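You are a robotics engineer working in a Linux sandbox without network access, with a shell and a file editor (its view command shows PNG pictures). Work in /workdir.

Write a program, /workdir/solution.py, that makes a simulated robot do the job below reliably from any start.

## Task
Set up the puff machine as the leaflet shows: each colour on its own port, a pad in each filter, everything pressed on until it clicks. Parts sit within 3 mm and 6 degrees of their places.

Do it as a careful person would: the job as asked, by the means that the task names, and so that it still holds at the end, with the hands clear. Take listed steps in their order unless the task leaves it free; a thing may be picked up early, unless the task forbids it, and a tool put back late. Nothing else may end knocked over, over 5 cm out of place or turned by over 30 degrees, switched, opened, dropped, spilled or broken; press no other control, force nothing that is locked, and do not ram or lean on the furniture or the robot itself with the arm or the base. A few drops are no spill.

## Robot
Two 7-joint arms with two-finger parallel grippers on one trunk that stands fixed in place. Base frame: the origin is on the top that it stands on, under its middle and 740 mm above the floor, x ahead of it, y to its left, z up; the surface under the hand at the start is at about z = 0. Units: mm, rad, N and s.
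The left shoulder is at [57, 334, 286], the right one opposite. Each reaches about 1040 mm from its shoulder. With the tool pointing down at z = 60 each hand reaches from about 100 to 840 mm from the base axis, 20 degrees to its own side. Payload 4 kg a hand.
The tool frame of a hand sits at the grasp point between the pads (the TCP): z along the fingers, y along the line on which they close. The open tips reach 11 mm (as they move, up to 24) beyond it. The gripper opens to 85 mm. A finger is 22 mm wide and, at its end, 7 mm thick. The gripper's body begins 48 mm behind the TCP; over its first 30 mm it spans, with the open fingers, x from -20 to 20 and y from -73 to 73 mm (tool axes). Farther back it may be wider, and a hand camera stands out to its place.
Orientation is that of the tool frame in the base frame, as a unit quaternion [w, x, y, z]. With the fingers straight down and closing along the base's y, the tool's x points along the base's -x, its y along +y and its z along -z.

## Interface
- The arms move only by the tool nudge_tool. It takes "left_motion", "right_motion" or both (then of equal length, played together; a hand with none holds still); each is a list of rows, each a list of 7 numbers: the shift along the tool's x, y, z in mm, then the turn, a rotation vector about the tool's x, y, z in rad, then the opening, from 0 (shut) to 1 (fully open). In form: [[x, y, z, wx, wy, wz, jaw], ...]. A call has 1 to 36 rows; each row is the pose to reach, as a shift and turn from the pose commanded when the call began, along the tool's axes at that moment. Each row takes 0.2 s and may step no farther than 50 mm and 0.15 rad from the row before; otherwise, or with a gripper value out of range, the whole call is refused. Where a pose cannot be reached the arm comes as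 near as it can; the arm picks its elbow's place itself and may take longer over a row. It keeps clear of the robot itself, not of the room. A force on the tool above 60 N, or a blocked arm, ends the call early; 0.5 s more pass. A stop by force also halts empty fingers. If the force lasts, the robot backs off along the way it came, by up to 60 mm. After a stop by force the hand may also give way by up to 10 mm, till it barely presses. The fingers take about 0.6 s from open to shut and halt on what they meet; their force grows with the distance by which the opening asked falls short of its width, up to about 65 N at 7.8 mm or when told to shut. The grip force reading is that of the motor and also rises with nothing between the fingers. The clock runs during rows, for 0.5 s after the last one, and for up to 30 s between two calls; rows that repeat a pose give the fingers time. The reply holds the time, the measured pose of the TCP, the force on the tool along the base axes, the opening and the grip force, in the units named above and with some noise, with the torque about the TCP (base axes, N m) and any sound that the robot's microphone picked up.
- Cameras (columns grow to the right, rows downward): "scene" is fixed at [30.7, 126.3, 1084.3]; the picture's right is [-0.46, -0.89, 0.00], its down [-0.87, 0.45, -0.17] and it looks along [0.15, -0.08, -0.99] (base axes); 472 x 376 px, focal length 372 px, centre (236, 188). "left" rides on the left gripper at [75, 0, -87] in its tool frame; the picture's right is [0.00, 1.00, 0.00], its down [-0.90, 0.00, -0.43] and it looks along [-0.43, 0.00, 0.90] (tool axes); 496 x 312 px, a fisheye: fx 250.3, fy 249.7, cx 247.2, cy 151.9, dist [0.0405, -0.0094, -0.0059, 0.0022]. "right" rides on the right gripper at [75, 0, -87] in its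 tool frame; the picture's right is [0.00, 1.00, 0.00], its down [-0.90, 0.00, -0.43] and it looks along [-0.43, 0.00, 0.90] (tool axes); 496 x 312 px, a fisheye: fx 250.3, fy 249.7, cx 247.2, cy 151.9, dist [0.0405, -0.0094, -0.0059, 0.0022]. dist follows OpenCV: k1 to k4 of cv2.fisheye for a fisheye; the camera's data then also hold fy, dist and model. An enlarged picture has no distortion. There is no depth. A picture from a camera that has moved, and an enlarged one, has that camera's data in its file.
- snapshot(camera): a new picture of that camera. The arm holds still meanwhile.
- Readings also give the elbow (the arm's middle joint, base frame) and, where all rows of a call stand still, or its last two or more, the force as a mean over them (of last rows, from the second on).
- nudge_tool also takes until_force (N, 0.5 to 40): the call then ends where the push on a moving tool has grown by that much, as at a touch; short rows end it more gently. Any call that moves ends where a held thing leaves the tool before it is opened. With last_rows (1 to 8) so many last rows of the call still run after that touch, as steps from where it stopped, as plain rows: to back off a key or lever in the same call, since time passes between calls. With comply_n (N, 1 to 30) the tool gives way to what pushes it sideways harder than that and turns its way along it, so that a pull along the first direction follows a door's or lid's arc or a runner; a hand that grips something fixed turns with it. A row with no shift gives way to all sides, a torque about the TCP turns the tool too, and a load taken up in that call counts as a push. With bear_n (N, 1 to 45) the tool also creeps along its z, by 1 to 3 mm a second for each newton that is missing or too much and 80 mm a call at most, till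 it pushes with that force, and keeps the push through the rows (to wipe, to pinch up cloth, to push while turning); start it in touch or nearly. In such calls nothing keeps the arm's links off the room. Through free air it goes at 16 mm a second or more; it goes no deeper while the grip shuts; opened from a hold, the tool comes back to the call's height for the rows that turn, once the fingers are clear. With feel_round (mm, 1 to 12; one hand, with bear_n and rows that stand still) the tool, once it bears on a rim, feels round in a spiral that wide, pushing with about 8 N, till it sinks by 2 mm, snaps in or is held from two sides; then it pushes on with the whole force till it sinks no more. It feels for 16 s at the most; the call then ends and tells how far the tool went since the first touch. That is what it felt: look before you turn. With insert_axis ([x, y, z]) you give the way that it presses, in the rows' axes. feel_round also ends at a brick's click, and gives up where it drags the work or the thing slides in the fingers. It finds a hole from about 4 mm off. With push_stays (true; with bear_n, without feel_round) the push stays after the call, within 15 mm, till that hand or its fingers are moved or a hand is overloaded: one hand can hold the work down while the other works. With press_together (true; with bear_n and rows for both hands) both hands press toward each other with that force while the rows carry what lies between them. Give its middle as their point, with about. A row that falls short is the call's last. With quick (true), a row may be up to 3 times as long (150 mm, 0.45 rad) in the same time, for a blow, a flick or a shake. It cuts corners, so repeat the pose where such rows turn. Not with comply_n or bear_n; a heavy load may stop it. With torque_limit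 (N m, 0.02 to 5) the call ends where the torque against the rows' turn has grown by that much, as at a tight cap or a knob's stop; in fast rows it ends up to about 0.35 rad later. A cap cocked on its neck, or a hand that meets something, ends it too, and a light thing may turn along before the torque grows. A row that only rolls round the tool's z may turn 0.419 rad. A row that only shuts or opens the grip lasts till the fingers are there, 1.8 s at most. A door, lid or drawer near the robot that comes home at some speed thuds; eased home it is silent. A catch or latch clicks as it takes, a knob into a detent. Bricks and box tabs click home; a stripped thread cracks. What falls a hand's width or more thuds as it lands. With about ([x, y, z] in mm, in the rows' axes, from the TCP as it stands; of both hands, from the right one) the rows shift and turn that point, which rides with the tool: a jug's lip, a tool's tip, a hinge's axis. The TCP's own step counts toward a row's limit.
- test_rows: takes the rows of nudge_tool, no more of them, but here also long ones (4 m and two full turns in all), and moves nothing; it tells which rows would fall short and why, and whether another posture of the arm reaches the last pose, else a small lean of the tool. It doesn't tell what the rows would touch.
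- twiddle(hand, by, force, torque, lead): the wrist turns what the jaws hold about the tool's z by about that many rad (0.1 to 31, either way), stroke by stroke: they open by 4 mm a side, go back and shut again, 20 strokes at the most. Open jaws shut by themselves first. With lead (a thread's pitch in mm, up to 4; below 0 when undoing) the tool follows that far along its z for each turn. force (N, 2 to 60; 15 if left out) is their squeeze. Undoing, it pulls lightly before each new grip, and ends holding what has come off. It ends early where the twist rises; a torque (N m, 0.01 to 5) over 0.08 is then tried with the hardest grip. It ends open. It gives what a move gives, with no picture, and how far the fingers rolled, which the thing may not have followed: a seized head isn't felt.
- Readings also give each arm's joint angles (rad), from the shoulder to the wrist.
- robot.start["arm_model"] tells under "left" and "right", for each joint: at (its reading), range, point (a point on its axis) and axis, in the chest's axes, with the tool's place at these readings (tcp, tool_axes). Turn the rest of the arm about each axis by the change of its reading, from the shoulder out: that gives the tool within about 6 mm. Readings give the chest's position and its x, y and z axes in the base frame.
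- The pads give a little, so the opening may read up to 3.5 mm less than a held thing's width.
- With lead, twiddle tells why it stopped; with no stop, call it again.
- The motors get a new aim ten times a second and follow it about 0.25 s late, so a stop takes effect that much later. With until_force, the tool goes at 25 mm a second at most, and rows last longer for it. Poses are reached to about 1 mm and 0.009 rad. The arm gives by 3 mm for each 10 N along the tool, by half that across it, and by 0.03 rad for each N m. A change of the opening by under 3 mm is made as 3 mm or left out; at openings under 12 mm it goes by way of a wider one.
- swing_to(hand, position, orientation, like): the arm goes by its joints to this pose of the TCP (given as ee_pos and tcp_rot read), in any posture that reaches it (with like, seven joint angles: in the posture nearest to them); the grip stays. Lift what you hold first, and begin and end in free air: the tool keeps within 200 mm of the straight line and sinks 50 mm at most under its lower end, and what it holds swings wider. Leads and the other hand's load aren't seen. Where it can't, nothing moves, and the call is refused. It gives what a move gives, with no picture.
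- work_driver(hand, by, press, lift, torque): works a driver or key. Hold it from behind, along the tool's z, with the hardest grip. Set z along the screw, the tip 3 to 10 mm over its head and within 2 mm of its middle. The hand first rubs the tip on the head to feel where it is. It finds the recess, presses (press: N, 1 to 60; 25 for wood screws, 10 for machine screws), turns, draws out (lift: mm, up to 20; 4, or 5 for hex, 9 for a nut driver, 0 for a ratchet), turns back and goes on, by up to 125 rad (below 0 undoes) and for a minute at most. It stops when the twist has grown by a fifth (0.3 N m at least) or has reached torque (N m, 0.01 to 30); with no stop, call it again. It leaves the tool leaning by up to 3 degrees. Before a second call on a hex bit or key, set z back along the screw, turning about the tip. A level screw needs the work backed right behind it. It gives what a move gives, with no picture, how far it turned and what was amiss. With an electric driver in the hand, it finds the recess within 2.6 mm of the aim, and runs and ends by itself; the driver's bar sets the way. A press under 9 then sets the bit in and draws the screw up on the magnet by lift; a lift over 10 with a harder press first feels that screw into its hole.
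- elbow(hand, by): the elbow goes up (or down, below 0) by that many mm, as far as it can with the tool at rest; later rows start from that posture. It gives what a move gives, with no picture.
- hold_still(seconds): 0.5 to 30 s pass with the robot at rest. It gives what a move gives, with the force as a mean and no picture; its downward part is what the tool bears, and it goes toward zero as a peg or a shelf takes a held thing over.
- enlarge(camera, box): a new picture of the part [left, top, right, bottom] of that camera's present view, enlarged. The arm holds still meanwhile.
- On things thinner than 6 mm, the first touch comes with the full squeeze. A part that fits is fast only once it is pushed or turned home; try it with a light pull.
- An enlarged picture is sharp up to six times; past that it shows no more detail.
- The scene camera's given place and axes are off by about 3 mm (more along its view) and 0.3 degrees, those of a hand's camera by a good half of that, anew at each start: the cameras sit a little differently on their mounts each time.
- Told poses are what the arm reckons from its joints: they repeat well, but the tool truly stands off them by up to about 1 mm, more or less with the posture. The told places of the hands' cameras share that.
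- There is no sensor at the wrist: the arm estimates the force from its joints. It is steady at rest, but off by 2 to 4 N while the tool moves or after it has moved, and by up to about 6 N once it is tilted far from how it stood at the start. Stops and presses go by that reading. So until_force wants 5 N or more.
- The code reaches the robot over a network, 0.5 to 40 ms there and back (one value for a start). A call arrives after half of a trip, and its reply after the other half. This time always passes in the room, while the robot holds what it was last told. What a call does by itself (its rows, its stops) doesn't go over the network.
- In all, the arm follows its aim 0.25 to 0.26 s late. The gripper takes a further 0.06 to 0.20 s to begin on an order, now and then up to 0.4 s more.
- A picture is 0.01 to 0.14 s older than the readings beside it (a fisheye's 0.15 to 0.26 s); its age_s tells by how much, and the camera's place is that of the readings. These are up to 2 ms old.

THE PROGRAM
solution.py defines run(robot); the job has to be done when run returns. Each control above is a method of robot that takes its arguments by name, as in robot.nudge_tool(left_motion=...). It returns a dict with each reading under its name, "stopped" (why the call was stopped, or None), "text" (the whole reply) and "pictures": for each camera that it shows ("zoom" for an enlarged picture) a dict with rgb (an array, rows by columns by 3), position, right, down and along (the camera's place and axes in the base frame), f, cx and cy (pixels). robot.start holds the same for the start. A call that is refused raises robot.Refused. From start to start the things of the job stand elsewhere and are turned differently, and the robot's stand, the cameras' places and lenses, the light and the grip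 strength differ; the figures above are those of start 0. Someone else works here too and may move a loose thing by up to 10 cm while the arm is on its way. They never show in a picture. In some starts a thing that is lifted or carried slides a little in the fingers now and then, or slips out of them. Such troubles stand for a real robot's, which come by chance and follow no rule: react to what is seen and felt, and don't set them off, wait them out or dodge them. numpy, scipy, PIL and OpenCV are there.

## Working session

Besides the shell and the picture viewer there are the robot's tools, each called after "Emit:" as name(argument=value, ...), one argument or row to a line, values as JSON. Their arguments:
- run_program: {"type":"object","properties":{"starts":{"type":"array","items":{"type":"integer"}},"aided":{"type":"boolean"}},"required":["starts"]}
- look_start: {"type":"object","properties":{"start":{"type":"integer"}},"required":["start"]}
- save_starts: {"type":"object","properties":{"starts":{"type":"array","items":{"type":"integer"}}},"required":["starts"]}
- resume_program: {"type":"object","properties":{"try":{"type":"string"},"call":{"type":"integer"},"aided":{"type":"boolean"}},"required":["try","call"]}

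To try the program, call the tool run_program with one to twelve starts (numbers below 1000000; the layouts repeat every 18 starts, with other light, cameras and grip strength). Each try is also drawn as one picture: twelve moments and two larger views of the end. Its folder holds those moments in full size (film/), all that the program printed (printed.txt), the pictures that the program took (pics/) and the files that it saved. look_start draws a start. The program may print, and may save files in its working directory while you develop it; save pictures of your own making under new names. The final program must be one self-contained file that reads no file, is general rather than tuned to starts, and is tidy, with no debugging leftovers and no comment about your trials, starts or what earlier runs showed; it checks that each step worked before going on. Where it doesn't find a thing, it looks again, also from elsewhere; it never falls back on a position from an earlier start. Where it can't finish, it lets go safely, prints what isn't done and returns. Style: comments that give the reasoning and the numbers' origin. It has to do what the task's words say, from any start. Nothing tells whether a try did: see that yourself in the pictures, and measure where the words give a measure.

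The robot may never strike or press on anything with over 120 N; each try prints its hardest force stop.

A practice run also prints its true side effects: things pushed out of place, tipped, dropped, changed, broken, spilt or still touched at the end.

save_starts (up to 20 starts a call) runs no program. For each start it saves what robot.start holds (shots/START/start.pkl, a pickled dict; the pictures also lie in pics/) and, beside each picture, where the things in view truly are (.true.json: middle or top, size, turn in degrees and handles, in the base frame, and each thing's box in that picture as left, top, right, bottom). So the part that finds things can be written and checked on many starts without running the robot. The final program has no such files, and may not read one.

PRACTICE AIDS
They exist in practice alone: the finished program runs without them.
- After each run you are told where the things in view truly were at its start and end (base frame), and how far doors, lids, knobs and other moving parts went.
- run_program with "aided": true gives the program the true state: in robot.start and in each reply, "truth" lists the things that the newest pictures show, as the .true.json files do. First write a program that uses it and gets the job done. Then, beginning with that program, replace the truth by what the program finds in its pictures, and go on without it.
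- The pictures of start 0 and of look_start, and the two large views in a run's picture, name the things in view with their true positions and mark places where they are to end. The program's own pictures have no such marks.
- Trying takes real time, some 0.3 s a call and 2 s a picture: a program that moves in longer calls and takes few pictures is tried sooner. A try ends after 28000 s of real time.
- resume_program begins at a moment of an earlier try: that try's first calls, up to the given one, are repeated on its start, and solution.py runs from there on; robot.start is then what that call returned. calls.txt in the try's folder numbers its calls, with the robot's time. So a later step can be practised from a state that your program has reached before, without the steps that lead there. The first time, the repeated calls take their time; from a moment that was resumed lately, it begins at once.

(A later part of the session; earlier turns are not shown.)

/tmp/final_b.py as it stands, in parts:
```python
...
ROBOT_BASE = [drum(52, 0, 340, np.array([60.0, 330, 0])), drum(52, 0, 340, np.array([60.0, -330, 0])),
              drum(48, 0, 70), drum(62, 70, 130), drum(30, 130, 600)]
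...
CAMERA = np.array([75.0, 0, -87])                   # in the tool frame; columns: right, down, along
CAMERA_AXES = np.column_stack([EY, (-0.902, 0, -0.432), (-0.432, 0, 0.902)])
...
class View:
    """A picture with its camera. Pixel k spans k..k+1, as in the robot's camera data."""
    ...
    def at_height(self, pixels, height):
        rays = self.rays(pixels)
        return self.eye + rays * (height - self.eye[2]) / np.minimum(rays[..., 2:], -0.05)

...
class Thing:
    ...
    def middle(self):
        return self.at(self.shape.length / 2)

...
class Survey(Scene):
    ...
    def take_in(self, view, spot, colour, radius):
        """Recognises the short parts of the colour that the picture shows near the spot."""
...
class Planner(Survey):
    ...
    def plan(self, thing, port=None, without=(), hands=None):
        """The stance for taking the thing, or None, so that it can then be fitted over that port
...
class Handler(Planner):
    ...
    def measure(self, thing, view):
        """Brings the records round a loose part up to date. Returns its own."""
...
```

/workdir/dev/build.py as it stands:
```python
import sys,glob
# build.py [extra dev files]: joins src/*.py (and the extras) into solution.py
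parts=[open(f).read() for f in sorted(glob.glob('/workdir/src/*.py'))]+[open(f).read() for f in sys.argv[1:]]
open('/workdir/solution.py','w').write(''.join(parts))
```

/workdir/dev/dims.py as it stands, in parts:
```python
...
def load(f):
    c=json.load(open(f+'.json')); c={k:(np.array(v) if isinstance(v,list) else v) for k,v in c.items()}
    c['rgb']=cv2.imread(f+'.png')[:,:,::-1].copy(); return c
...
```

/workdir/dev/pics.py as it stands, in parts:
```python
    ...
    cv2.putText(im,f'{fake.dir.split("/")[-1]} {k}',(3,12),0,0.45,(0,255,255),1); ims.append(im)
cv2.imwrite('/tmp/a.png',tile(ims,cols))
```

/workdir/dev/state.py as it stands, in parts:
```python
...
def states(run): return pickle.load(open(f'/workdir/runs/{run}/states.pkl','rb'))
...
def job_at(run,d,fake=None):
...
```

View /workdir/runs/026_start4001/film.png

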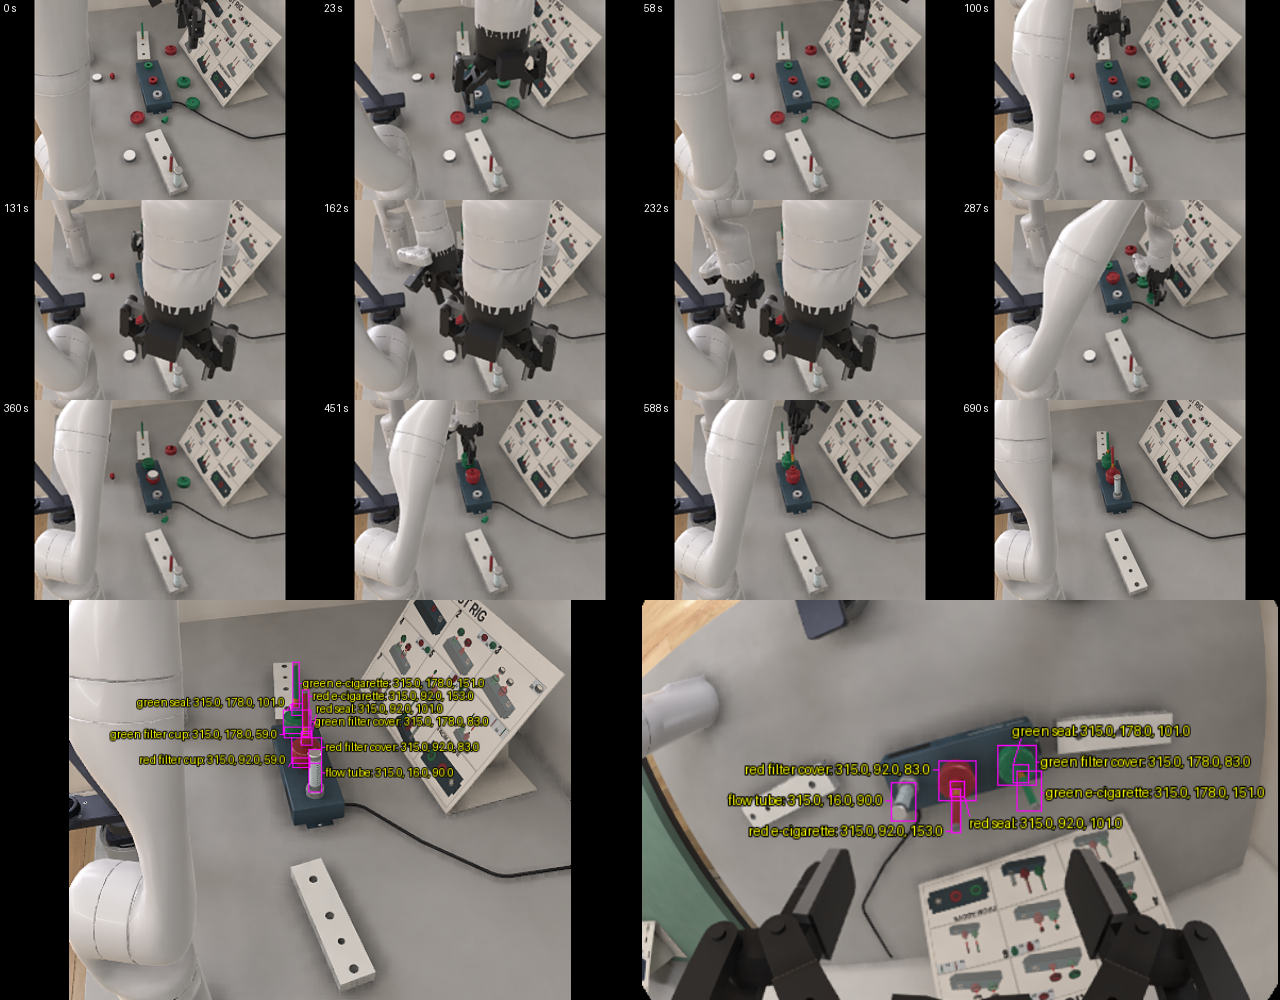

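Emit:
run_program(
  starts=[6012,6013,6014,6016,6018,6019,6022,6023,6024,6026,6027,6028],
)

```text
start 6012: the program ran to its end; ended at 727 s after 483 calls; force stops 0; side effects: none; picture: runs/027_start6012/film.png
truly, at the start (base frame, mm): filter pad middle [234.0, 426.0, 7.0], turned 8.0 degrees; filter pad middle [345.0, -349.0, 7.0], turned 5.0 degrees; green filter cup middle [369.0, 257.0, 15.0], turned 35.0 degrees; green filter cover middle [146.0, -19.0, 15.0], turned -99.0 degrees; green seal middle [419.0, -344.0, 10.0], turned 125.0 degrees; green e-cigarette middle [336.0, 433.0, 56.0], turned -87.0 degrees; red filter cup middle [214.0, -291.0, 15.0], turned 24.0 degrees; red filter cover middle [155.0, 64.0, 15.0], turned -119.0 degrees; red seal middle [396.0, 390.0, 9.0], turned -121.0 degrees; red e-cigarette middle [407.0, -179.0, 56.0], turned -94.0 degrees; flow tube middle [404.0, -223.0, 58.0], turned -94.0 degrees; parts block middle [410.0, -134.0, 12.0], turned -94.0 degrees; puff machine leaflet middle [631.0, 219.0, 133.0], turned -86.0 degrees; parts block middle [338.0, 388.0, 12.0], turned -87.0 degrees
truly, at the end (base frame, mm): filter pad middle [315.0, 178.0, 75.0], turned 27.0 degrees; green filter cup middle [315.0, 178.0, 59.0], turned 50.0 degrees; green filter cover middle [315.0, 178.0, 83.0], turned -120.0 degrees; green seal middle [315.0, 178.0, 101.0], turned -166.0 degrees; green e-cigarette middle [315.0, 178.0, 151.0], turned -157.0 degrees; red filter cup middle [315.0, 92.0, 59.0], turned -11.0 degrees; red filter cover middle [315.0, 92.0, 83.0], turned -124.0 degrees; red seal middle [315.0, 92.0, 101.0], turned 53.0 degrees; red e-cigarette middle [315.0, 92.0, 151.0],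 turned -94.0 degrees; flow tube middle [315.0, 16.0, 90.0], turned -111.0 degrees
Trying again: the left hand was stopped on its way: stopped in row 5 (left hand): the held thing left the tool; the commanded pose is now the measured one.

start 6013: the program ran to its end; ended at 1134 s after 602 calls; force stops 0; side effects: none; picture: runs/027_start6013/film.png
truly, at the start (base frame, mm): filter pad middle [367.0, 121.0, 7.0], turned 73.0 degrees; filter pad middle [381.0, -150.0, 7.0], turned -52.0 degrees; green filter cup middle [262.0, 101.0, 15.0], turned 151.0 degrees; green filter cover middle [155.0, -447.0, 15.0], turned 128.0 degrees; green seal middle [248.0, -354.0, 10.0], turned 156.0 degrees; green e-cigarette middle [300.0, 270.0, 56.0], turned -90.0 degrees; red filter cup middle [367.0, -194.0, 15.0], turned 25.0 degrees; red filter cover middle [158.0, -12.0, 15.0], turned 11.0 degrees; red seal middle [361.0, 112.0, 23.0], turned 179.0 degrees; red e-cigarette middle [289.0, -392.0, 56.0], turned -92.0 degrees; flow tube middle [287.0, -437.0, 58.0], turned -92.0 degrees; puff machine leaflet middle [584.0, -68.0, 133.0], turned -82.0 degrees; parts block middle [290.0, -347.0, 12.0], turned -92.0 degrees; parts block middle [300.0, 225.0, 12.0], turned -90.0 degrees
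truly, at the end (base frame, mm): green filter cup middle [265.0, 28.0, 59.0], turned 90.0 degrees; green filter cover middle [265.0, 28.0, 83.0], turned 128.0 degrees; green seal middle [265.0, 28.0, 101.0], turned 45.0 degrees; green e-cigarette middle [265.0, 28.0, 151.0], turned -85.0 degrees; red filter cup middle [265.0, -58.0, 59.0], turned 51.0 degrees; red filter cover middle [265.0, -58.0, 83.0], turned 36.0 degrees; red seal middle [265.0, -58.0, 101.0], turned 103.0 degrees; red e-cigarette middle [265.0, -58.0, 152.0], turned -98.0 degrees; flow tube middle [265.0, -134.0, 91.0], turned -103.0 degrees; puff machine leaflet middle [584.0, -68.0, 133.0], turned -82.0 degrees
Trying again: seen from close by, the red seal has no room for the left hand.
Trying again: no hand has room to take the pad.
Trying again: the left hand was stopped on its way: stopped in row 16 (left hand): the held thing left the tool; the commanded pose is now the measured one.

start 6014: the program ran to its end; ended at 752 s after 508 calls; force stops 0; side effects: none; picture: runs/027_start6014/film.png
truly, at the start (base frame, mm): filter pad middle [810.0, 112.0, 7.0], turned 59.0 degrees; filter pad middle [196.0, 82.0, 7.0], turned 126.0 degrees; green filter cup middle [722.0, -94.0, 15.0], turned 15.0 degrees; green filter cover middle [532.0, 208.0, 15.0], turned -65.0 degrees; green seal middle [596.0, -22.0, 9.0], turned 82.0 degrees; green e-cigarette middle [910.0, 7.0, 56.0], turned 174.0 degrees; red filter cup middle [646.0, 109.0, 15.0], turned 165.0 degrees; red filter cover middle [916.0, -159.0, 15.0], turned 156.0 degrees; red seal middle [706.0, 56.0, 9.0], turned 43.0 degrees; red e-cigarette middle [209.0, -109.0, 56.0], turned -155.0 degrees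; flow tube middle [168.0, -128.0, 58.0], turned -155.0 degrees; puff machine leaflet middle [602.0, -278.0, 133.0], turned 169.0 degrees; parts block middle [249.0, -90.0, 12.0], turned -155.0 degrees
truly, at the end (base frame, mm): filter pad middle [542.0, 35.0, 75.0], turned 81.0 degrees; filter pad middle [628.0, 35.0, 75.0], turned 110.0 degrees; green filter cup middle [628.0, 35.0, 59.0], turned 39.0 degrees; green filter cover middle [628.0, 35.0, 83.0], turned -79.0 degrees; green seal middle [628.0, 35.0, 101.0], turned 96.0 degrees; green e-cigarette middle [628.0, 36.0, 151.0], turned -172.0 degrees; red filter cup middle [542.0, 35.0, 59.0], turned 140.0 degrees; red filter cover middle [542.0, 35.0, 83.0], turned 129.0 degrees; red seal middle [542.0, 35.0, 101.0], turned -95.0 degrees; red e-cigarette middle [542.0, 35.0, 151.0], turned -149.0 degrees; flow tube middle [466.0, 35.0, 90.0], turned -76.0 degrees
Trying again: the right hand was stopped on its way: stopped in row 9 (right hand): the held thing left the tool; the commanded pose is now the measured one.

start 6016: the program ran to its end; ended at 760 s after 487 calls; force stops 0; side effects: none; picture: runs/027_start6016/film.png
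truly, at the start (base frame, mm): filter pad middle [139.0, 274.0, 7.0], turned 132.0 degrees; filter pad middle [260.0, -238.0, 7.0], turned -122.0 degrees; green filter cup middle [354.0, 247.0, 16.0], turned -166.0 degrees; green filter cover middle [170.0, 188.0, 15.0], turned -83.0 degrees; green seal middle [346.0, -362.0, 10.0], turned 12.0 degrees; green e-cigarette middle [331.0, 412.0, 56.0], turned -76.0 degrees; red filter cup middle [267.0, -324.0, 15.0], turned 41.0 degrees; red filter cover middle [459.0, 129.0, 15.0], turned -40.0 degrees; red seal middle [195.0, 375.0, 9.0], turned -68.0 degrees; red e-cigarette middle [481.0, -103.0, 56.0], turned -69.0 degrees; flow tube middle [497.0, -145.0, 58.0], turned -69.0 degrees; puff machine leaflet middle [653.0, 85.0, 133.0], turned -87.0 degrees; parts block middle [342.0, 368.0, 12.0], turned -76.0 degrees; parts block middle [465.0, -61.0, 12.0], turned -69.0 degrees
truly, at the end (base frame, mm): green filter cup middle [315.0, 178.0, 59.0], turned 167.0 degrees; green filter cover middle [315.0, 177.0, 83.0], turned -83.0 degrees; green seal middle [315.0, 177.0, 101.0], turned 107.0 degrees; green e-cigarette middle [315.0, 177.0, 152.0], turned -69.0 degrees; red filter cup middle [315.0, 92.0, 59.0], turned 15.0 degrees; red filter cover middle [315.0, 92.0, 83.0], turned -4.0 degrees; red seal middle [315.0, 92.0, 101.0], turned -159.0 degrees; red e-cigarette middle [315.0, 92.0, 151.0], turned -62.0 degrees; flow tube middle [315.0, 16.0, 90.0], turned -46.0 degrees; parts block middle [465.0, -61.0, 12.0], turned -69.0 degrees; puff machine leaflet middle [653.0, 85.0, 133.0], turned -87.0 degrees
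Trying again: the right hand was stopped on its way: stopped in row 15 (right hand): the held thing left the tool; the commanded pose is now the measured one.
Trying again: the left hand was stopped on its way: stopped in row 17 (left hand): the held thing left the tool; the commanded pose is now the measured one.

start 6018: the program ran to its end; ended at 966 s after 620 calls; force stops 0; side effects: none; picture: runs/027_start6018/film.png
truly, at the start (base frame, mm): filter pad middle [175.0, 218.0, 7.0], turned -147.0 degrees; filter pad middle [188.0, -18.0, 7.0], turned 52.0 degrees; green filter cup middle [208.0, 211.0, 15.0], turned -49.0 degrees; green filter cover middle [425.0, 57.0, 15.0], turned -158.0 degrees; green seal middle [345.0, -348.0, 10.0], turned 121.0 degrees; green e-cigarette middle [363.0, 434.0, 56.0], turned -85.0 degrees; red filter cup middle [211.0, 92.0, 15.0], turned 97.0 degrees; red filter cover middle [195.0, 498.0, 15.0], turned 60.0 degrees; red seal middle [446.0, 231.0, 9.0], turned 168.0 degrees; red e-cigarette middle [453.0, -186.0, 56.0], turned -52.0 degrees; flow tube middle [481.0, -222.0, 58.0], turned -52.0 degrees; puff machine leaflet middle [576.0, 177.0, 133.0], turned -89.0 degrees; parts block middle [367.0, 389.0, 12.0], turned -85.0 degrees; parts block middle [425.0, -151.0, 12.0], turned -52.0 degrees
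truly, at the end (base frame, mm): filter pad middle [315.0, 178.0, 75.0], turned -172.0 degrees; filter pad middle [315.0, 93.0, 75.0], turned 56.0 degrees; green filter cup middle [315.0, 178.0, 59.0], turned 75.0 degrees; green filter cover middle [315.0, 178.0, 83.0], turned -158.0 degrees; green seal middle [315.0, 178.0, 101.0], turned -139.0 degrees; green e-cigarette middle [315.0, 178.0, 151.0], turned -164.0 degrees; red filter cup middle [315.0, 92.0, 59.0], turned 96.0 degrees; red filter cover middle [315.0, 92.0, 83.0], turned 95.0 degrees; red seal middle [315.0, 92.0, 101.0], turned 67.0 degrees; red e-cigarette middle [315.0, 92.0, 151.0], turned -3.0 degrees; flow tube middle [315.0, 16.0, 91.0], turned -47.0 degrees
Trying again: the fingers shut to 0.0 mm on the green cup.
Trying again: the green cup is no longer where it was.
Trying again: the green cup looks different each time.
Trying again: the green cup looks different each time.
Trying again: the green cup looks different each time.
Trying again: the green cup looks different each time.
Trying again: the green cup looks different each time.
Trying again: the green cup looks different each time.
Trying again: the green cup looks different each time.
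Trying again: the green cup looks different each time.
Trying again: the green cup looks different each time.

start 6019: the program ran to its end; ended at 693 s after 443 calls; force stops 0; side effects: none; picture: runs/027_start6019/film.png
truly, at the start (base frame, mm): filter pad middle [229.0, 361.0, 7.0], turned -77.0 degrees; filter pad middle [128.0, -36.0, 7.0], turned 71.0 degrees; green filter cup middle [196.0, 132.0, 15.0], turned 153.0 degrees; green filter cover middle [430.0, 24.0, 15.0], turned -15.0 degrees; green seal middle [216.0, -114.0, 10.0], turned -123.0 degrees; green e-cigarette middle [480.0, 328.0, 56.0], turned -109.0 degrees; red filter cup middle [488.0, -162.0, 15.0], turned 41.0 degrees; red filter cover middle [428.0, 107.0, 15.0], turned -121.0 degrees; red seal middle [168.0, 57.0, 9.0], turned 17.0 degrees; red e-cigarette middle [424.0, -190.0, 56.0], turned -94.0 degrees; flow tube middle [420.0, -235.0, 58.0], turned -94.0 degrees; parts block middle [466.0, 286.0, 12.0], turned -109.0 degrees; puff machine leaflet middle [665.0, 58.0, 133.0], turned -89.0 degrees; parts block middle [427.0, -145.0, 12.0], turned -94.0 degrees
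truly, at the end (base frame, mm): filter pad middle [315.0, -8.0, 75.0], turned 122.0 degrees; green filter cup middle [315.0, 78.0, 59.0], turned 123.0 degrees; green filter cover middle [315.0, 78.0, 83.0], turned 10.0 degrees; green seal middle [315.0, 78.0, 101.0], turned -46.0 degrees; green e-cigarette middle [315.0, 78.0, 152.0], turned 165.0 degrees; red filter cup middle [315.0, -8.0, 59.0], turned 1.0 degrees; red filter cover middle [315.0, -8.0, 83.0], turned -150.0 degrees; red seal middle [315.0, -8.0, 101.0], turned -9.0 degrees; red e-cigarette middle [315.0, -8.0, 151.0], turned -60.0 degrees; flow tube middle [315.0, -84.0, 90.0], turned -111.0 degrees

start 6022: the program ran to its end; ended at 680 s after 436 calls; force stops 0; side effects: none; picture: runs/027_start6022/film.png
truly, at the start (base frame, mm): filter pad middle [218.0, 35.0, 7.0], turned -170.0 degrees; filter pad middle [209.0, -199.0, 7.0], turned -93.0 degrees; green filter cup middle [417.0, 405.0, 15.0], turned -67.0 degrees; green filter cover middle [174.0, -82.0, 15.0], turned -13.0 degrees; green seal middle [322.0, -414.0, 10.0], turned 57.0 degrees; green e-cigarette middle [396.0, 286.0, 56.0], turned -79.0 degrees; red filter cup middle [428.0, -223.0, 15.0], turned 76.0 degrees; red filter cover middle [262.0, 258.0, 15.0], turned -109.0 degrees; red seal middle [445.0, 95.0, 9.0], turned 134.0 degrees; red e-cigarette middle [320.0, -273.0, 56.0], turned -89.0 degrees; flow tube middle [321.0, -318.0, 58.0], turned -89.0 degrees; puff machine leaflet middle [641.0, 90.0, 133.0], turned -96.0 degrees; parts block middle [319.0, -228.0, 12.0], turned -89.0 degrees; parts block middle [405.0, 241.0, 12.0], turned -79.0 degrees
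truly, at the end (base frame, mm): filter pad middle [316.0, 128.0, 75.0], turned 159.0 degrees; filter pad middle [315.0, 43.0, 75.0], turned -97.0 degrees; green filter cup middle [315.0, 128.0, 59.0], turned -103.0 degrees; green filter cover middle [315.0, 128.0, 83.0], turned -73.0 degrees; green seal middle [315.0, 128.0, 101.0], turned -160.0 degrees; green e-cigarette middle [315.0, 128.0, 152.0], turned -80.0 degrees; red filter cup middle [315.0, 42.0, 59.0], turned 72.0 degrees; red filter cover middle [315.0, 42.0, 83.0], turned -94.0 degrees; red seal middle [315.0, 42.0, 101.0], turned 44.0 degrees; red e-cigarette middle [315.0, 42.0, 151.0], turned -57.0 degrees; flow tube middle [315.0, -34.0, 90.0], turned -60.0 degrees; parts block middle [405.0, 241.0, 12.0], turned -79.0 degrees

start 6023: the program ran to its end; ended at 798 s after 493 calls; force stops 0; side effects: none; picture: runs/027_start6023/film.png
truly, at the start (base frame, mm): filter pad middle [366.0, 193.0, 7.0], turned -16.0 degrees; filter pad middle [103.0, -167.0, 7.0], turned -93.0 degrees; green filter cup middle [125.0, 143.0, 15.0], turned -151.0 degrees; green filter cover middle [372.0, 47.0, 15.0], turned -111.0 degrees; green seal middle [158.0, 52.0, 10.0], turned 141.0 degrees; green e-cigarette middle [274.0, 370.0, 56.0], turned -93.0 degrees; red filter cup middle [162.0, -143.0, 15.0], turned 130.0 degrees; red filter cover middle [138.0, -21.0, 15.0], turned -55.0 degrees; red seal middle [386.0, 376.0, 9.0], turned 160.0 degrees; red e-cigarette middle [368.0, -259.0, 56.0], turned -106.0 degrees; flow tube middle [356.0, -302.0, 58.0], turned -106.0 degrees; parts block middle [272.0, 325.0, 12.0], turned -93.0 degrees; puff machine leaflet middle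 [591.0, -79.0, 133.0], turned -85.0 degrees; parts block middle [381.0, -216.0, 12.0], turned -106.0 degrees
truly, at the end (base frame, mm): green filter cup middle [265.0, 128.0, 59.0], turned -151.0 degrees; green filter cover middle [265.0, 128.0, 83.0], turned -81.0 degrees; green seal middle [265.0, 128.0, 101.0], turned -113.0 degrees; green e-cigarette middle [265.0, 128.0, 152.0], turned -87.0 degrees; red filter cup middle [265.0, 42.0, 59.0], turned 180.0 degrees; red filter cover middle [265.0, 42.0, 83.0], turned -60.0 degrees; red seal middle [265.0, 42.0, 101.0], turned 58.0 degrees; red e-cigarette middle [265.0, 42.0, 151.0], turned -42.0 degrees; flow tube middle [265.0, -34.0, 90.0], turned -65.0 degrees
Trying again: the fingers shut to 19.6 mm on the green seal.
Trying again: the green seal is no longer where it was.

start 6024: the program ran to its end; ended at 806 s after 492 calls; force stops 0; side effects: none; picture: runs/027_start6024/film.png
truly, at the start (base frame, mm): filter pad middle [157.0, 115.0, 7.0], turned -98.0 degrees; filter pad middle [287.0, -486.0, 7.0], turned 86.0 degrees; green filter cup middle [408.0, 2.0, 15.0], turned 90.0 degrees; green filter cover middle [277.0, -408.0, 15.0], turned 50.0 degrees; green seal middle [152.0, -323.0, 10.0], turned -28.0 degrees; green e-cigarette middle [290.0, 330.0, 56.0], turned -106.0 degrees; red filter cup middle [157.0, 45.0, 15.0], turned 111.0 degrees; red filter cover middle [406.0, 281.0, 15.0], turned 89.0 degrees; red seal middle [389.0, 132.0, 9.0], turned 173.0 degrees; red e-cigarette middle [431.0, -302.0, 56.0], turned -69.0 degrees; flow tube middle [448.0, -344.0, 58.0], turned -69.0 degrees; puff machine leaflet middle [600.0, 21.0, 133.0], turned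 -91.0 degrees; parts block middle [415.0, -260.0, 12.0], turned -69.0 degrees
truly, at the end (base frame, mm): green filter cup middle [315.0, 78.0, 59.0], turned 94.0 degrees; green filter cover middle [315.0, 78.0, 83.0], turned 28.0 degrees; green seal middle [315.0, 78.0, 101.0], turned -17.0 degrees; green e-cigarette middle [315.0, 78.0, 152.0], turned -102.0 degrees; red filter cup middle [315.0, -8.0, 59.0], turned 116.0 degrees; red filter cover middle [315.0, -8.0, 83.0], turned 89.0 degrees; red seal middle [315.0, -8.0, 101.0], turned -48.0 degrees; red e-cigarette middle [315.0, -8.0, 153.0], turned -30.0 degrees; flow tube middle [315.0, -84.0, 90.0], turned -66.0 degrees; parts block middle [277.0, 287.0, 12.0], turned -106.0 degrees
Trying again: the left hand was stopped on its way: stopped in row 9 (left hand): the held thing left the tool; the commanded pose is now the measured one.
Trying again: the green seal is no longer where it was.

start 6026: the program ran to its end; ended at 684 s after 450 calls; force stops 0; side effects: none; picture: runs/027_start6026/film.png
truly, at the start (base frame, mm): filter pad middle [149.0, 243.0, 7.0], turned -166.0 degrees; filter pad middle [452.0, -192.0, 7.0], turned -7.0 degrees; green filter cup middle [425.0, 233.0, 15.0], turned 155.0 degrees; green filter cover middle [204.0, -8.0, 15.0], turned 171.0 degrees; green seal middle [163.0, -183.0, 10.0], turned -7.0 degrees; green e-cigarette middle [293.0, 271.0, 56.0], turned -72.0 degrees; red filter cup middle [228.0, -404.0, 15.0], turned -162.0 degrees; red filter cover middle [422.0, -40.0, 15.0], turned 47.0 degrees; red seal middle [183.0, 189.0, 10.0], turned 86.0 degrees; red e-cigarette middle [308.0, -419.0, 56.0], turned -91.0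 degrees; flow tube middle [307.0, -464.0, 58.0], turned -91.0 degrees; puff machine leaflet middle [598.0, -87.0, 133.0], turned -91.0 degrees; parts block middle [309.0, -374.0, 12.0], turned -91.0 degrees; parts block middle [307.0, 228.0, 12.0], turned -72.0 degrees
truly, at the end (base frame, mm): filter pad middle [315.0, 28.0, 75.0], turned -171.0 degrees; filter pad middle [315.0, -57.0, 75.0], turned -26.0 degrees; green filter cup middle [315.0, 28.0, 59.0], turned 150.0 degrees; green filter cover middle [315.0, 28.0, 83.0], turned -179.0 degrees; green seal middle [315.0, 28.0, 101.0], turned -91.0 degrees; green e-cigarette middle [316.0, 28.0, 151.0], turned -67.0 degrees; red filter cup middle [315.0, -58.0, 59.0], turned -113.0 degrees; red filter cover middle [315.0, -58.0, 83.0], turned 37.0 degrees; red seal middle [315.0, -58.0, 101.0], turned -110.0 degrees; red e-cigarette middle [315.0, -58.0, 151.0], turned -100.0 degrees; flow tube middle [315.0, -134.0, 90.0], turned -52.0 degrees; parts block middle [307.0, 229.0, 12.0], turned -72.0 degrees; puff machine leaflet middle [598.0, -87.0, 133.0], turned -91.0 degrees
Not sure that the green e-cigarette still sits straight.

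start 6027: the program ran to its end; ended at 741 s after 473 calls; force stops 0; side effects: none; picture: runs/027_start6027/film.png
truly, at the start (base frame, mm): filter pad middle [206.0, 380.0, 7.0], turned -46.0 degrees; filter pad middle [433.0, -45.0, 7.0], turned 83.0 degrees; green filter cup middle [179.0, 288.0, 15.0], turned -105.0 degrees; green filter cover middle [146.0, -50.0, 15.0], turned 147.0 degrees; green seal middle [161.0, -219.0, 10.0], turned 29.0 degrees; green e-cigarette middle [404.0, 328.0, 56.0], turned -71.0 degrees; red filter cup middle [369.0, -417.0, 15.0], turned 43.0 degrees; red filter cover middle [410.0, 64.0, 15.0], turned -71.0 degrees; red seal middle [319.0, 414.0, 9.0], turned 162.0 degrees; red e-cigarette middle [420.0, -350.0, 56.0], turned -85.0 degrees; flow tube middle [424.0, -395.0, 58.0], turned -85.0 degrees; parts block middle [419.0, 285.0, 12.0], turned -71.0 degrees; puff machine leaflet middle [611.0, 25.0, 133.0], turned -84.0 degrees; parts block middle [416.0, -305.0, 12.0], turned -85.0 degrees
truly, at the end (base frame, mm): filter pad middle [315.0, -8.0, 75.0], turned 79.0 degrees; green filter cup middle [315.0, 78.0, 59.0], turned -109.0 degrees; green filter cover middle [315.0, 78.0, 83.0], turned 97.0 degrees; green seal middle [315.0, 78.0, 101.0], turned -29.0 degrees; green e-cigarette middle [315.0, 78.0, 151.0], turned -71.0 degrees; red filter cup middle [315.0, -8.0, 59.0], turned -52.0 degrees; red filter cover middle [315.0, -8.0, 83.0], turned -92.0 degrees; red seal middle [315.0, -8.0, 101.0], turned 152.0 degrees; red e-cigarette middle [315.0, -8.0, 151.0], turned -35.0 degrees; flow tube middle [315.0, -84.0, 90.0], turned -72.0 degrees; puff machine leaflet middle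 [611.0, 25.0, 133.0], turned -84.0 degrees

start 6028: the program ran to its end; ended at 774 s after 504 calls; force stops 0; side effects: none; picture: runs/027_start6028/film.png
truly, at the start (base frame, mm): filter pad middle [787.0, 249.0, 7.0], turned -45.0 degrees; filter pad middle [268.0, -30.0, 7.0], turned -47.0 degrees; green filter cup middle [571.0, 167.0, 15.0], turned 174.0 degrees; green filter cover middle [388.0, 149.0, 15.0], turned 9.0 degrees; green seal middle [422.0, 67.0, 9.0], turned 18.0 degrees; green e-cigarette middle [872.0, 13.0, 56.0], turned -176.0 degrees; red filter cup middle [490.0, -44.0, 15.0], turned 119.0 degrees; red filter cover middle [636.0, -39.0, 15.0], turned 28.0 degrees; red seal middle [895.0, 126.0, 9.0], turned 49.0 degrees; red e-cigarette middle [282.0, -144.0, 56.0], turned -171.0 degrees; flow tube middle [237.0, -151.0, 58.0], turned -171.0 degrees; parts block middle [326.0, -137.0, 12.0], turned -171.0 degrees; puff machine leaflet middle [686.0, -269.0, 133.0], turned 179.0 degrees
truly, at the end (base frame, mm): green filter cup middle [628.0, 35.0, 59.0], turned 166.0 degrees; green filter cover middle [628.0, 34.0, 83.0], turned -39.0 degrees; green seal middle [628.0, 34.0, 101.0], turned -118.0 degrees; green e-cigarette middle [628.0, 34.0, 152.0], turned 154.0 degrees; red filter cup middle [542.0, 35.0, 59.0], turned 138.0 degrees; red filter cover middle [542.0, 35.0, 83.0], turned -8.0 degrees; red seal middle [542.0, 35.0, 101.0], turned -77.0 degrees; red e-cigarette middle [542.0, 35.0, 151.0], turned -141.0 degrees; flow tube middle [466.0, 35.0, 91.0], turned 177.0 degrees; parts block middle [326.0, -137.0, 12.0], turned -171.0 degrees
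Trying again: the green e-cigarette is no longer where it was.
```

```bash
cd /workdir; ls runs/027_start6018/pics | grep png | sed -n 1,200p | tr '\n' ' '; awk '{printf "%s:%s ", $1, substr($4,1,3)}' runs/027_start6018/calls.txt | cut -c700-2600
```

```text
000_left.png 000_right.png 000_scene.png 015_left.png 019_left.png 022_left.png 026_left.png 039_right.png 042_right.png 046_right.png 050_right.png 057_zoom.png 060_zoom.png 064_zoom.png 069_zoom.png 072_zoom.png 076_zoom.png 078_right.png 085_zoom.png 088_zoom.png 092_zoom.png 095_zoom.png 099_zoom.png 102_zoom.png 104_left.png 108_zoom.png 114_zoom.png 119_zoom.png 123_zoom.png 127_zoom.png 132_zoom.png 135_zoom.png 141_zoom.png 145_zoom.png 149_zoom.png 159_zoom.png 175_zoom.png 180_zoom.png 191_zoom.png 196_right.png 199_zoom.png 205_zoom.png 210_zoom.png 215_zoom.png 219_zoom.png 224_zoom.png 229_zoom.png 233_zoom.png 237_zoom.png 243_zoom.png 247_zoom.png 251_zoom.png 255_zoom.png 261_zoom.png 265_zoom.png 269_zoom.png 273_zoom.png 279_zoom.png 283_zoom.png 287_zoom.png 291_zoom.png 297_zoom.png 301_zoom.png 305_zoom.png 309_zoom.png 315_zoom.png 319_zoom.png 323_zoom.png 327_zoom.png 333_zoom.png 337_zoom.png 341_zoom.png 345_zoom.png 350_zoom.png 355_zoom.png 359_zoom.png 363_zoom.png 368_zoom.png 372_zoom.png 377_zoom.png 381_zoom.png 390_zoom.png 407_zoom.png 411_zoom.png 420_zoom.png 429_zoom.png 435_zoom.png 445_zoom.png 452_zoom.png 458_zoom.png 468_zoom.png 479_zoom.png 485_zoom.png 495_zoom.png 507_zoom.png 514_zoom.png 524_zoom.png 543_zoom.png 549_zoom.png 558_zoom.png 581_zoom.png 586_zoom.png 595_zoom.png 611_zoom.png 616_zoom.png 625_zoom.png 638_zoom.png 644_zoom.png 653_zoom.png 667_zoom.png 672_zoom.png  102:hol 103:enl 104:nud 105:swi 106:hol 107:enl 108:nud 109:hol 110:enl 111:nud 112:swi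 113:nud 114:hol 115:enl 116:nud 117:hol 118:enl 119:nud 120:nud 121:hol 122:enl 123:nud 124:nud 125:nud 126:nud 127:nud 128:nud 129:nud 130:hol 131:enl 132:nud 133:nud 134:nud 135:nud 136:nud 137:nud 138:nud 139:nud 140:nud 141:nud 142:nud 143:nud 144:nud 145:hol 146:enl 147:nud 148:nud 149:hol 150:enl 151:nud 152:nud 153:nud 154:nud 155:nud 156:nud 157:nud 158:nud 159:hol 160:enl 161:nud 162:nud 163:nud 164:hol 165:sna 166:nud 167:hol 168:enl 169:nud 170:nud 171:nud 172:hol 173:enl 174:nud 175:nud 176:swi 177:hol 178:enl 179:nud 180:nud 181:hol 182:enl 183:nud 184:nud 185:hol 186:enl 187:nud 188:nud 189:nud 190:hol 191:enl 192:nud 193:nud 194:hol 195:enl 196:nud 197:nud 198:hol 199:enl 200:nud 201:nud 202:hol 203:enl 204:nud 205:nud 206:nud 207:hol 208:enl 209:nud 210:nud 211:hol 212:enl 213:nud 214:nud 215:hol 216:enl 217:nud 218:nud 219:hol 220:enl 221:nud 222:nud 223:nud 224:hol 225:enl 226:nud 227:nud 228:hol 229:enl 230:nud 231:nud 232:hol 233:enl 234:nud 235:nud 236:hol 237:enl 238:nud 239:nud 240:nud 241:hol 242:enl 243:nud 244:nud 245:hol 246:enl 247:nud 248:nud 249:hol 250:enl 251:nud 252:nud 253:hol 254:enl 255:nud 256:nud 257:nud 258:hol 259:enl 260:nud 261:nud 262:hol 263:enl 264:nud 265:nud 266:hol 267:enl 268:nud 269:nud 270:hol 271:enl 272:nud 273:nud 274:nud 275:hol 276:enl 277:nud 278:nud 279:hol 280:enl 281:nud 282:nud 283:hol 284:enl 285:nud 286:nud 287:hol 288:enl 289:nud 290:nud 291:nud 292:hol 293:enl 294:nud 295:nud 296:hol 297:enl 298:nud 299:nud 300:hol 301:enl 302:nud 303:nud 304:hol 305:enl 306:nud 307:nud 308:nud 309:hol 310:enl 311:nud 312:nud 313:hol 314:enl 315:nud 316:nud 317:hol 318:enl 319:nud 320:nud 321:hol 322:enl 323:nud 324:nud 325:nud 326:hol 327:enl 328:nud 329:nud 330:hol 331:enl 332:nud 333:nud 334:hol 335:enl 336:nud 337:nud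 338:hol 339:
```

```bash
cd /workdir; cat > dev/montage.py <<'E'
# montage.py RUN cols size name...: the named pictures of a run side by side
import sys,cv2,numpy as np,glob
run,cols,size=sys.argv[1],int(sys.argv[2]),int(sys.argv[3]); T=[]
for n in sys.argv[4:]:
    f=glob.glob(f'/workdir/runs/{run}/pics/{int(n):03d}_*.png')[0]; im=cv2.imread(f); s=size/max(im.shape[:2]); im=cv2.resize(im,None,fx=s,fy=s,interpolation=cv2.INTER_AREA)
    t=np.zeros((size,size,3),np.uint8); t[:im.shape[0],:im.shape[1]]=im; cv2.putText(t,n,(3,14),0,.5,(0,255,255),1); T.append(t)
T+=[0*T[0]]*(-len(T)%cols); cv2.imwrite('/tmp/a.png',np.vstack([np.hstack(T[i:i+cols]) for i in range(0,len(T),cols)]))
E
python dev/montage.py 027_start6018 4 300 199 205 210 215 219 224 229 233 368 372 377 381
```

```text
(no output)
```

View /tmp/a.png

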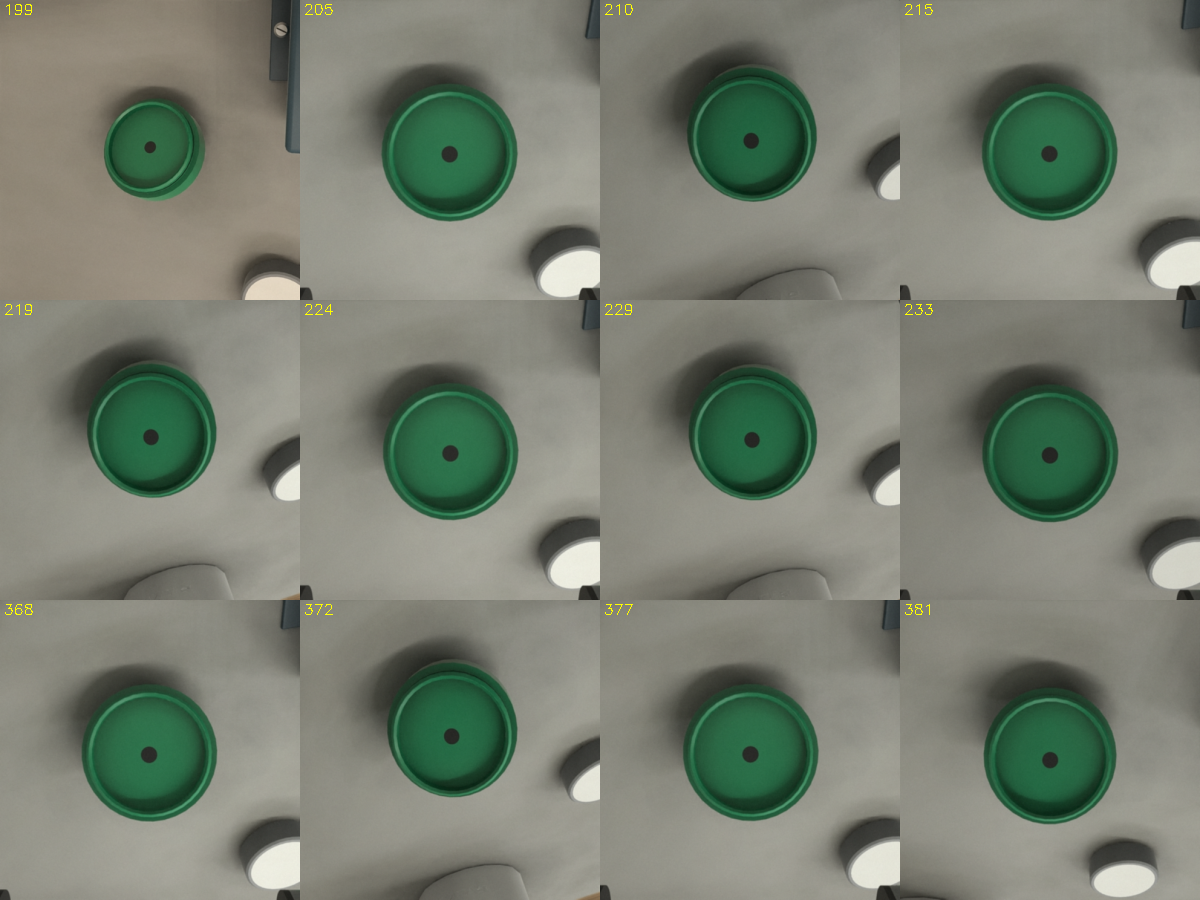

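```bash
cd /workdir; python dev/build.py dev/x_log.py dev/x_run.py
```

```text
(no output)
```

Emit:
run_program(
  starts=[6018,6026],
  aided=true,
)

```text
start 6018: the program ran to its end; ended at 749 s after 474 calls; force stops 0; side effects: none; picture: runs/028_start6018/film.png
truly, at the start (base frame, mm): filter pad middle [175.0, 218.0, 7.0], turned -147.0 degrees; filter pad middle [188.0, -18.0, 7.0], turned 52.0 degrees; green filter cup middle [208.0, 211.0, 15.0], turned -49.0 degrees; green filter cover middle [425.0, 57.0, 15.0], turned -158.0 degrees; green seal middle [345.0, -348.0, 10.0], turned 121.0 degrees; green e-cigarette middle [363.0, 434.0, 56.0], turned -85.0 degrees; red filter cup middle [211.0, 92.0, 15.0], turned 97.0 degrees; red filter cover middle [195.0, 498.0, 15.0], turned 60.0 degrees; red seal middle [446.0, 231.0, 9.0], turned 168.0 degrees; red e-cigarette middle [453.0, -186.0, 56.0], turned -52.0 degrees; flow tube middle [481.0, -222.0, 58.0], turned -52.0 degrees; puff machine leaflet middle [576.0, 177.0, 133.0], turned -89.0 degrees; parts block middle [367.0, 389.0, 12.0], turned -85.0 degrees; parts block middle [425.0, -151.0, 12.0], turned -52.0 degrees
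truly, at the end (base frame, mm): filter pad middle [315.0, 92.0, 75.0], turned -177.0 degrees; filter pad middle [316.0, 178.0, 75.0], turned -8.0 degrees; green filter cup middle [315.0, 178.0, 59.0], turned -53.0 degrees; green filter cover middle [316.0, 178.0, 83.0], turned -158.0 degrees; green seal middle [316.0, 178.0, 101.0], turned -152.0 degrees; green e-cigarette middle [316.0, 178.0, 152.0], turned -151.0 degrees; red filter cup middle [315.0, 92.0, 59.0], turned 95.0 degrees; red filter cover middle [315.0, 92.0, 83.0], turned 91.0 degrees; red seal middle [315.0, 92.0, 101.0], turned 68.0 degrees; red e-cigarette middle [315.0, 92.0, 152.0], turned -54.0 degrees; flow tube middle [315.0, 16.0, 91.0], turned -49.0 degrees
Trying again: the fingers shut to 0.0 mm on the red cover.
Trying again: the red cover is no longer where it was.
[237..244] search ('cover', 'red')
   stop: 341 stopped in row 8 (right hand): the held thing left the tool; the commanded pose is now the measured one
Trying again: the right hand was stopped on its way: stopped in row 8 (right hand): the held thing left the tool; the commanded pose is now the measured one.
[342..349] search ('seal', 'green')
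cpu 108 snaps 9 swings 18

start 6026: the program ran to its end; ended at 710 s after 466 calls; force stops 0; side effects: none; picture: runs/028_start6026/film.png
truly, at the start (base frame, mm): filter pad middle [149.0, 243.0, 7.0], turned -166.0 degrees; filter pad middle [452.0, -192.0, 7.0], turned -7.0 degrees; green filter cup middle [425.0, 233.0, 15.0], turned 155.0 degrees; green filter cover middle [204.0, -8.0, 15.0], turned 171.0 degrees; green seal middle [163.0, -183.0, 10.0], turned -7.0 degrees; green e-cigarette middle [293.0, 271.0, 56.0], turned -72.0 degrees; red filter cup middle [228.0, -404.0, 15.0], turned -162.0 degrees; red filter cover middle [422.0, -40.0, 15.0], turned 47.0 degrees; red seal middle [183.0, 189.0, 10.0], turned 86.0 degrees; red e-cigarette middle [308.0, -419.0, 56.0], turned -91.0 degrees; flow tube middle [307.0, -464.0, 58.0], turned -91.0 degrees; puff machine leaflet middle [598.0, -87.0, 133.0], turned -91.0 degrees; parts block middle [309.0, -374.0, 12.0], turned -91.0 degrees; parts block middle [307.0, 228.0, 12.0], turned -72.0 degrees
truly, at the end (base frame, mm): filter pad middle [316.0, 28.0, 75.0], turned -171.0 degrees; filter pad middle [315.0, -59.0, 75.0], turned 37.0 degrees; green filter cup middle [315.0, 28.0, 59.0], turned 150.0 degrees; green filter cover middle [315.0, 28.0, 83.0], turned 179.0 degrees; green seal middle [316.0, 28.0, 101.0], turned -90.0 degrees; green e-cigarette middle [316.0, 28.0, 151.0], turned -70.0 degrees; red filter cup middle [315.0, -58.0, 59.0], turned -118.0 degrees; red filter cover middle [315.0, -58.0, 83.0], turned 16.0 degrees; red seal middle [315.0, -58.0, 101.0], turned -11.0 degrees; red e-cigarette middle [315.0, -58.0, 151.0], turned -99.0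 degrees; flow tube middle [315.0, -134.0, 90.0], turned -53.0 degrees; parts block middle [307.0, 229.0, 12.0], turned -72.0 degrees; puff machine leaflet middle [598.0, -87.0, 133.0], turned -91.0 degrees
Trying again: the fingers shut to 0.0 mm on the red cover.
Trying again: the red cover is no longer where it was.
cpu 99 snaps 9 swings 21
```

```bash
cd /workdir; cat runs/027_start6018/pics/205_zoom.json | head -c 900; echo; sed -n 1,45p src/e_view.py; cat dev/grab.py | head -30
```

```text
{"position": [365.9, 305.1, 173.2], "right": [-0.0198, -0.9899, 0.1407], "down": [-0.7302, 0.1104, 0.6742], "along": [-0.6829, -0.0893, -0.7251], "f": 804.5, "cx": 248.4, "cy": 380.2, "age_s": 0.174}


# ---------------------------------------------------------------- pictures

class View:
    """A picture with its camera. Pixel k spans k..k+1, as in the robot's camera data."""

    def __init__(self, picture, hand, robot_solids):
        self.picture, self.hand, self.robot_solids = picture, hand, robot_solids
        self.f = np.array([picture["f"], picture.get("fy", picture["f"])])
        self.centre = np.array([picture["cx"], picture["cy"]])
        self.size = np.array(picture["rgb"].shape[1::-1])
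        self.fisheye = np.array(picture["dist"]) if "dist" in picture else None
        self.correct(hand.camera_error)
        self.balance(hand.colour_cast)

    def correct(self, error):
        told = np.column_stack([self.picture[name] for name in ("right", "down", "along")])
        self.eye = self.picture["position"] + told @ error[:3]
        self.axes = told @ turn(error[3:])

    def balance(self, cast):
        raw = cv2.GaussianBlur(self.picture["rgb"].astype(np.float32), (0, 0), 0.8)
        rgb = raw / cast.astype(np.float32)
        # A channel that is clipped at 255 is truly brighter: as bright as the brightest, on white.
        self.rgb = rgb + np.clip((raw - 244) / 8, 0, 1) * (rgb.max(axis=2, keepdims=True) - rgb)

    def _bent(self, off_axis):
        return off_axis * np.polyval(np.r_[self.fisheye[::-1], 1], off_axis ** 2)

    def project(self, points):
        local = (points - self.eye) @ self.axes
        if self.fisheye is None:
            return self.centre + self.f * local[..., :2] / np.maximum(local[..., 2:], 1e-3)
        radius = np.maximum(np.hypot(local[..., :1], local[..., 1:2]), 1e-9)
        # Past 75 degrees, beyond the picture's corners, the lens polynomial would fold back.
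        bent = self._bent(np.minimum(np.arctan2(radius, local[..., 2:]), 1.3))
        return self.centre + self.f * local[..., :2] * bent / radius

    def rays(self, pixels):
        flat = (np.asarray(pixels, float) - self.centre) / self.f
        if self.fisheye is not None:
            bent, grid = np.maximum(np.linalg.norm(flat, axis=-1, keepdims=True), 1e-9), np.linspace(0, 1.3, 200)
            flat = flat / bent * np.tan(np.interp(bent, self._bent(grid), grid))
        return unit(np.concatenate([flat, np.ones_like(flat[..., :1])], axis=-1) @ self.axes.T)
# rebuilds Views of a logged run without replaying the program: views(run) -> {call: View}
exec(open('/workdir/dev/lib.py').read()); exec(open('/workdir/dev/replay.py').read())
import re,ast
def run_views(run,errors=None):
    fake=Fake(run); rd=dict(fake.log[0]); hands={s:Hand(None,rd,s) for s in('left','right')}
    if errors is None:
        line=open(fake.dir+'/trace.txt').readline(); errors=ast.literal_eval(re.search(r'\[\[.*?\]\]',line).group(0))
    for h,e in zip(hands.values(),errors): h.camera_error=np.array(e)
    V={}
    for k,r in enumerate(fake.log):
        rd.update({a:b for a,b in r.items() if a!='pictures'})
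        if k in fake.files:
            h=hands[r['args']['camera']]; o=hands['left' if h.side=='right' else 'right']
            pic=list(fake.reply(k)['pictures'].values())[0]
            v=View(pic,h,h.solids_in_own_view()+o.solids()+ROBOT_BASE); v.truth=r.get('truth',[]); v.pose=h.pose; v.gap=h.gap; V[k]=v
    for h in hands.values():
        vs=[v for v in V.values() if v.hand is h]; Survey.balance(h,[v for v in vs if v.fisheye is not None][:4])
        for v in vs: v.balance(h.colour_cast)
    return V,fake
def thing_of(t):
    n=t['name']; kind={'filter cup':'cup','filter cover':'cover','filter pad':'pad'}.get(n.replace('red ','').replace('green ',''),n.replace('red ','').replace('green ',''))
    if kind not in SHAPES: return None
    col=n.split()[0] if n.split()[0] in('red','green') else 'white'
    return Thing(kind,col,np.array(t['centre'])-SHAPES[kind].length/2*EZ)
```

```bash
cd /workdir; cat > /tmp/flip.py <<'E'
exec(open('/workdir/dev/state.py').read())
import json,glob
run='028_start6018'
d=[d for d in states(run) if d['name']=='attempt' and d['args']==['cup','green']][0]; job=job_at(run,d)
def view(n,h):
    f=glob.glob(f'/workdir/runs/027_start6018/pics/{n:03d}_*.png')[0]; p=json.load(open(f[:-3]+'json')); p={k:np.array(v) if isinstance(v,list) else v for k,v in p.items()}
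    p['rgb']=cv2.imread(f)[...,::-1].copy(); return View(p,h,ROBOT_BASE)
job.loose=[t for t in job.loose if str(t)!='green cup']
h=job.hands[0]
v=view(205,h); spot=v.at_height(np.array([248.,250]),20); job.take_in(v,spot,'green',60)
th=[t for t in job.loose if str(t)=='green cup'][0]; print(th.middle.round(1),th.axis.round(3))
for n in (205,210,215,219,224,229):
    v=view(n,h); th=job.measure(th,v)
    ax=v.axes@CAMERA_AXES.T; pos=v.eye-ax@CAMERA
    x,y,z,w=Rotation.from_matrix(ax).as_quat(); h.readings['left_ee_pos']=pos; h.readings['left_tcp_rot']=[w,x,y,z]
    s=job.plan(th,'green',hands=[h])
    print(n,th.middle.round(1),th.axis.round(3),round(np.degrees(th.tilt),1),round(th.quality,2),'| cost',round(s.cost,2),s.position.round(),s.axes[:,2].round(2),s.axes[:,1].round(2),s.hold.part.axis.round(2),s.hold.part.foot.round(1))
E
python /tmp/flip.py
```

```text
[257.9 284.3  15.3] [0.43 0.07 0.9 ]
205 [257.9 284.3  15.3] [0.43 0.07 0.9 ] 26.1 0.82 | cost 2.59 [264. 287.  32.] [-0.63  0.05 -0.77] [-0.38 -0.89  0.25] [-0.26  0.   -0.97] [10.7  0.  30.7]
210 [256.9 284.1  15. ] [0.55 0.07 0.84] 33.3 0.85 | cost 2.89 [269. 285.  29.] [-0.31 -0.11 -0.94] [-0.09 -0.99  0.14] [ 0.26  0.   -0.97] [-10.7   0.   30.7]
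215 [258.  284.4  15.3] [0.45 0.06 0.89] 26.8 0.8 | cost 2.7 [264. 286.  32.] [-0.65  0.04 -0.76] [-0.32 -0.92  0.23] [-0.26  0.   -0.97] [10.7  0.  30.7]
219 [256.9 283.9  15. ] [0.55 0.08 0.83] 33.6 0.87 | cost 2.86 [269. 285.  29.] [-0.31 -0.11 -0.94] [-0.08 -0.99  0.14] [ 0.26  0.   -0.97] [-10.7   0.   30.7]
224 [257.3 284.1  15.2] [0.5  0.11 0.86] 31.0 0.79 | cost 2.97 [265. 286.  29.] [-0.5  -0.11 -0.86] [ 0.21 -0.98  0.  ] [ 0.  0. -1.] [ 0.   0.  30.3]
229 [256.7 284.   14.9] [0.54 0.07 0.84] 33.3 0.87 | cost 2.91 [268. 285.  29.] [-0.31 -0.11 -0.94] [-0.09 -0.99  0.14] [ 0.26  0.   -0.97] [-10.7   0.   30.7]
```

```bash
cd /workdir; python dev/montage.py 027_start6026 1 600 $(ls runs/027_start6026/pics | grep png | tail -1 | cut -c1-3)
```

```text
(no output)
```

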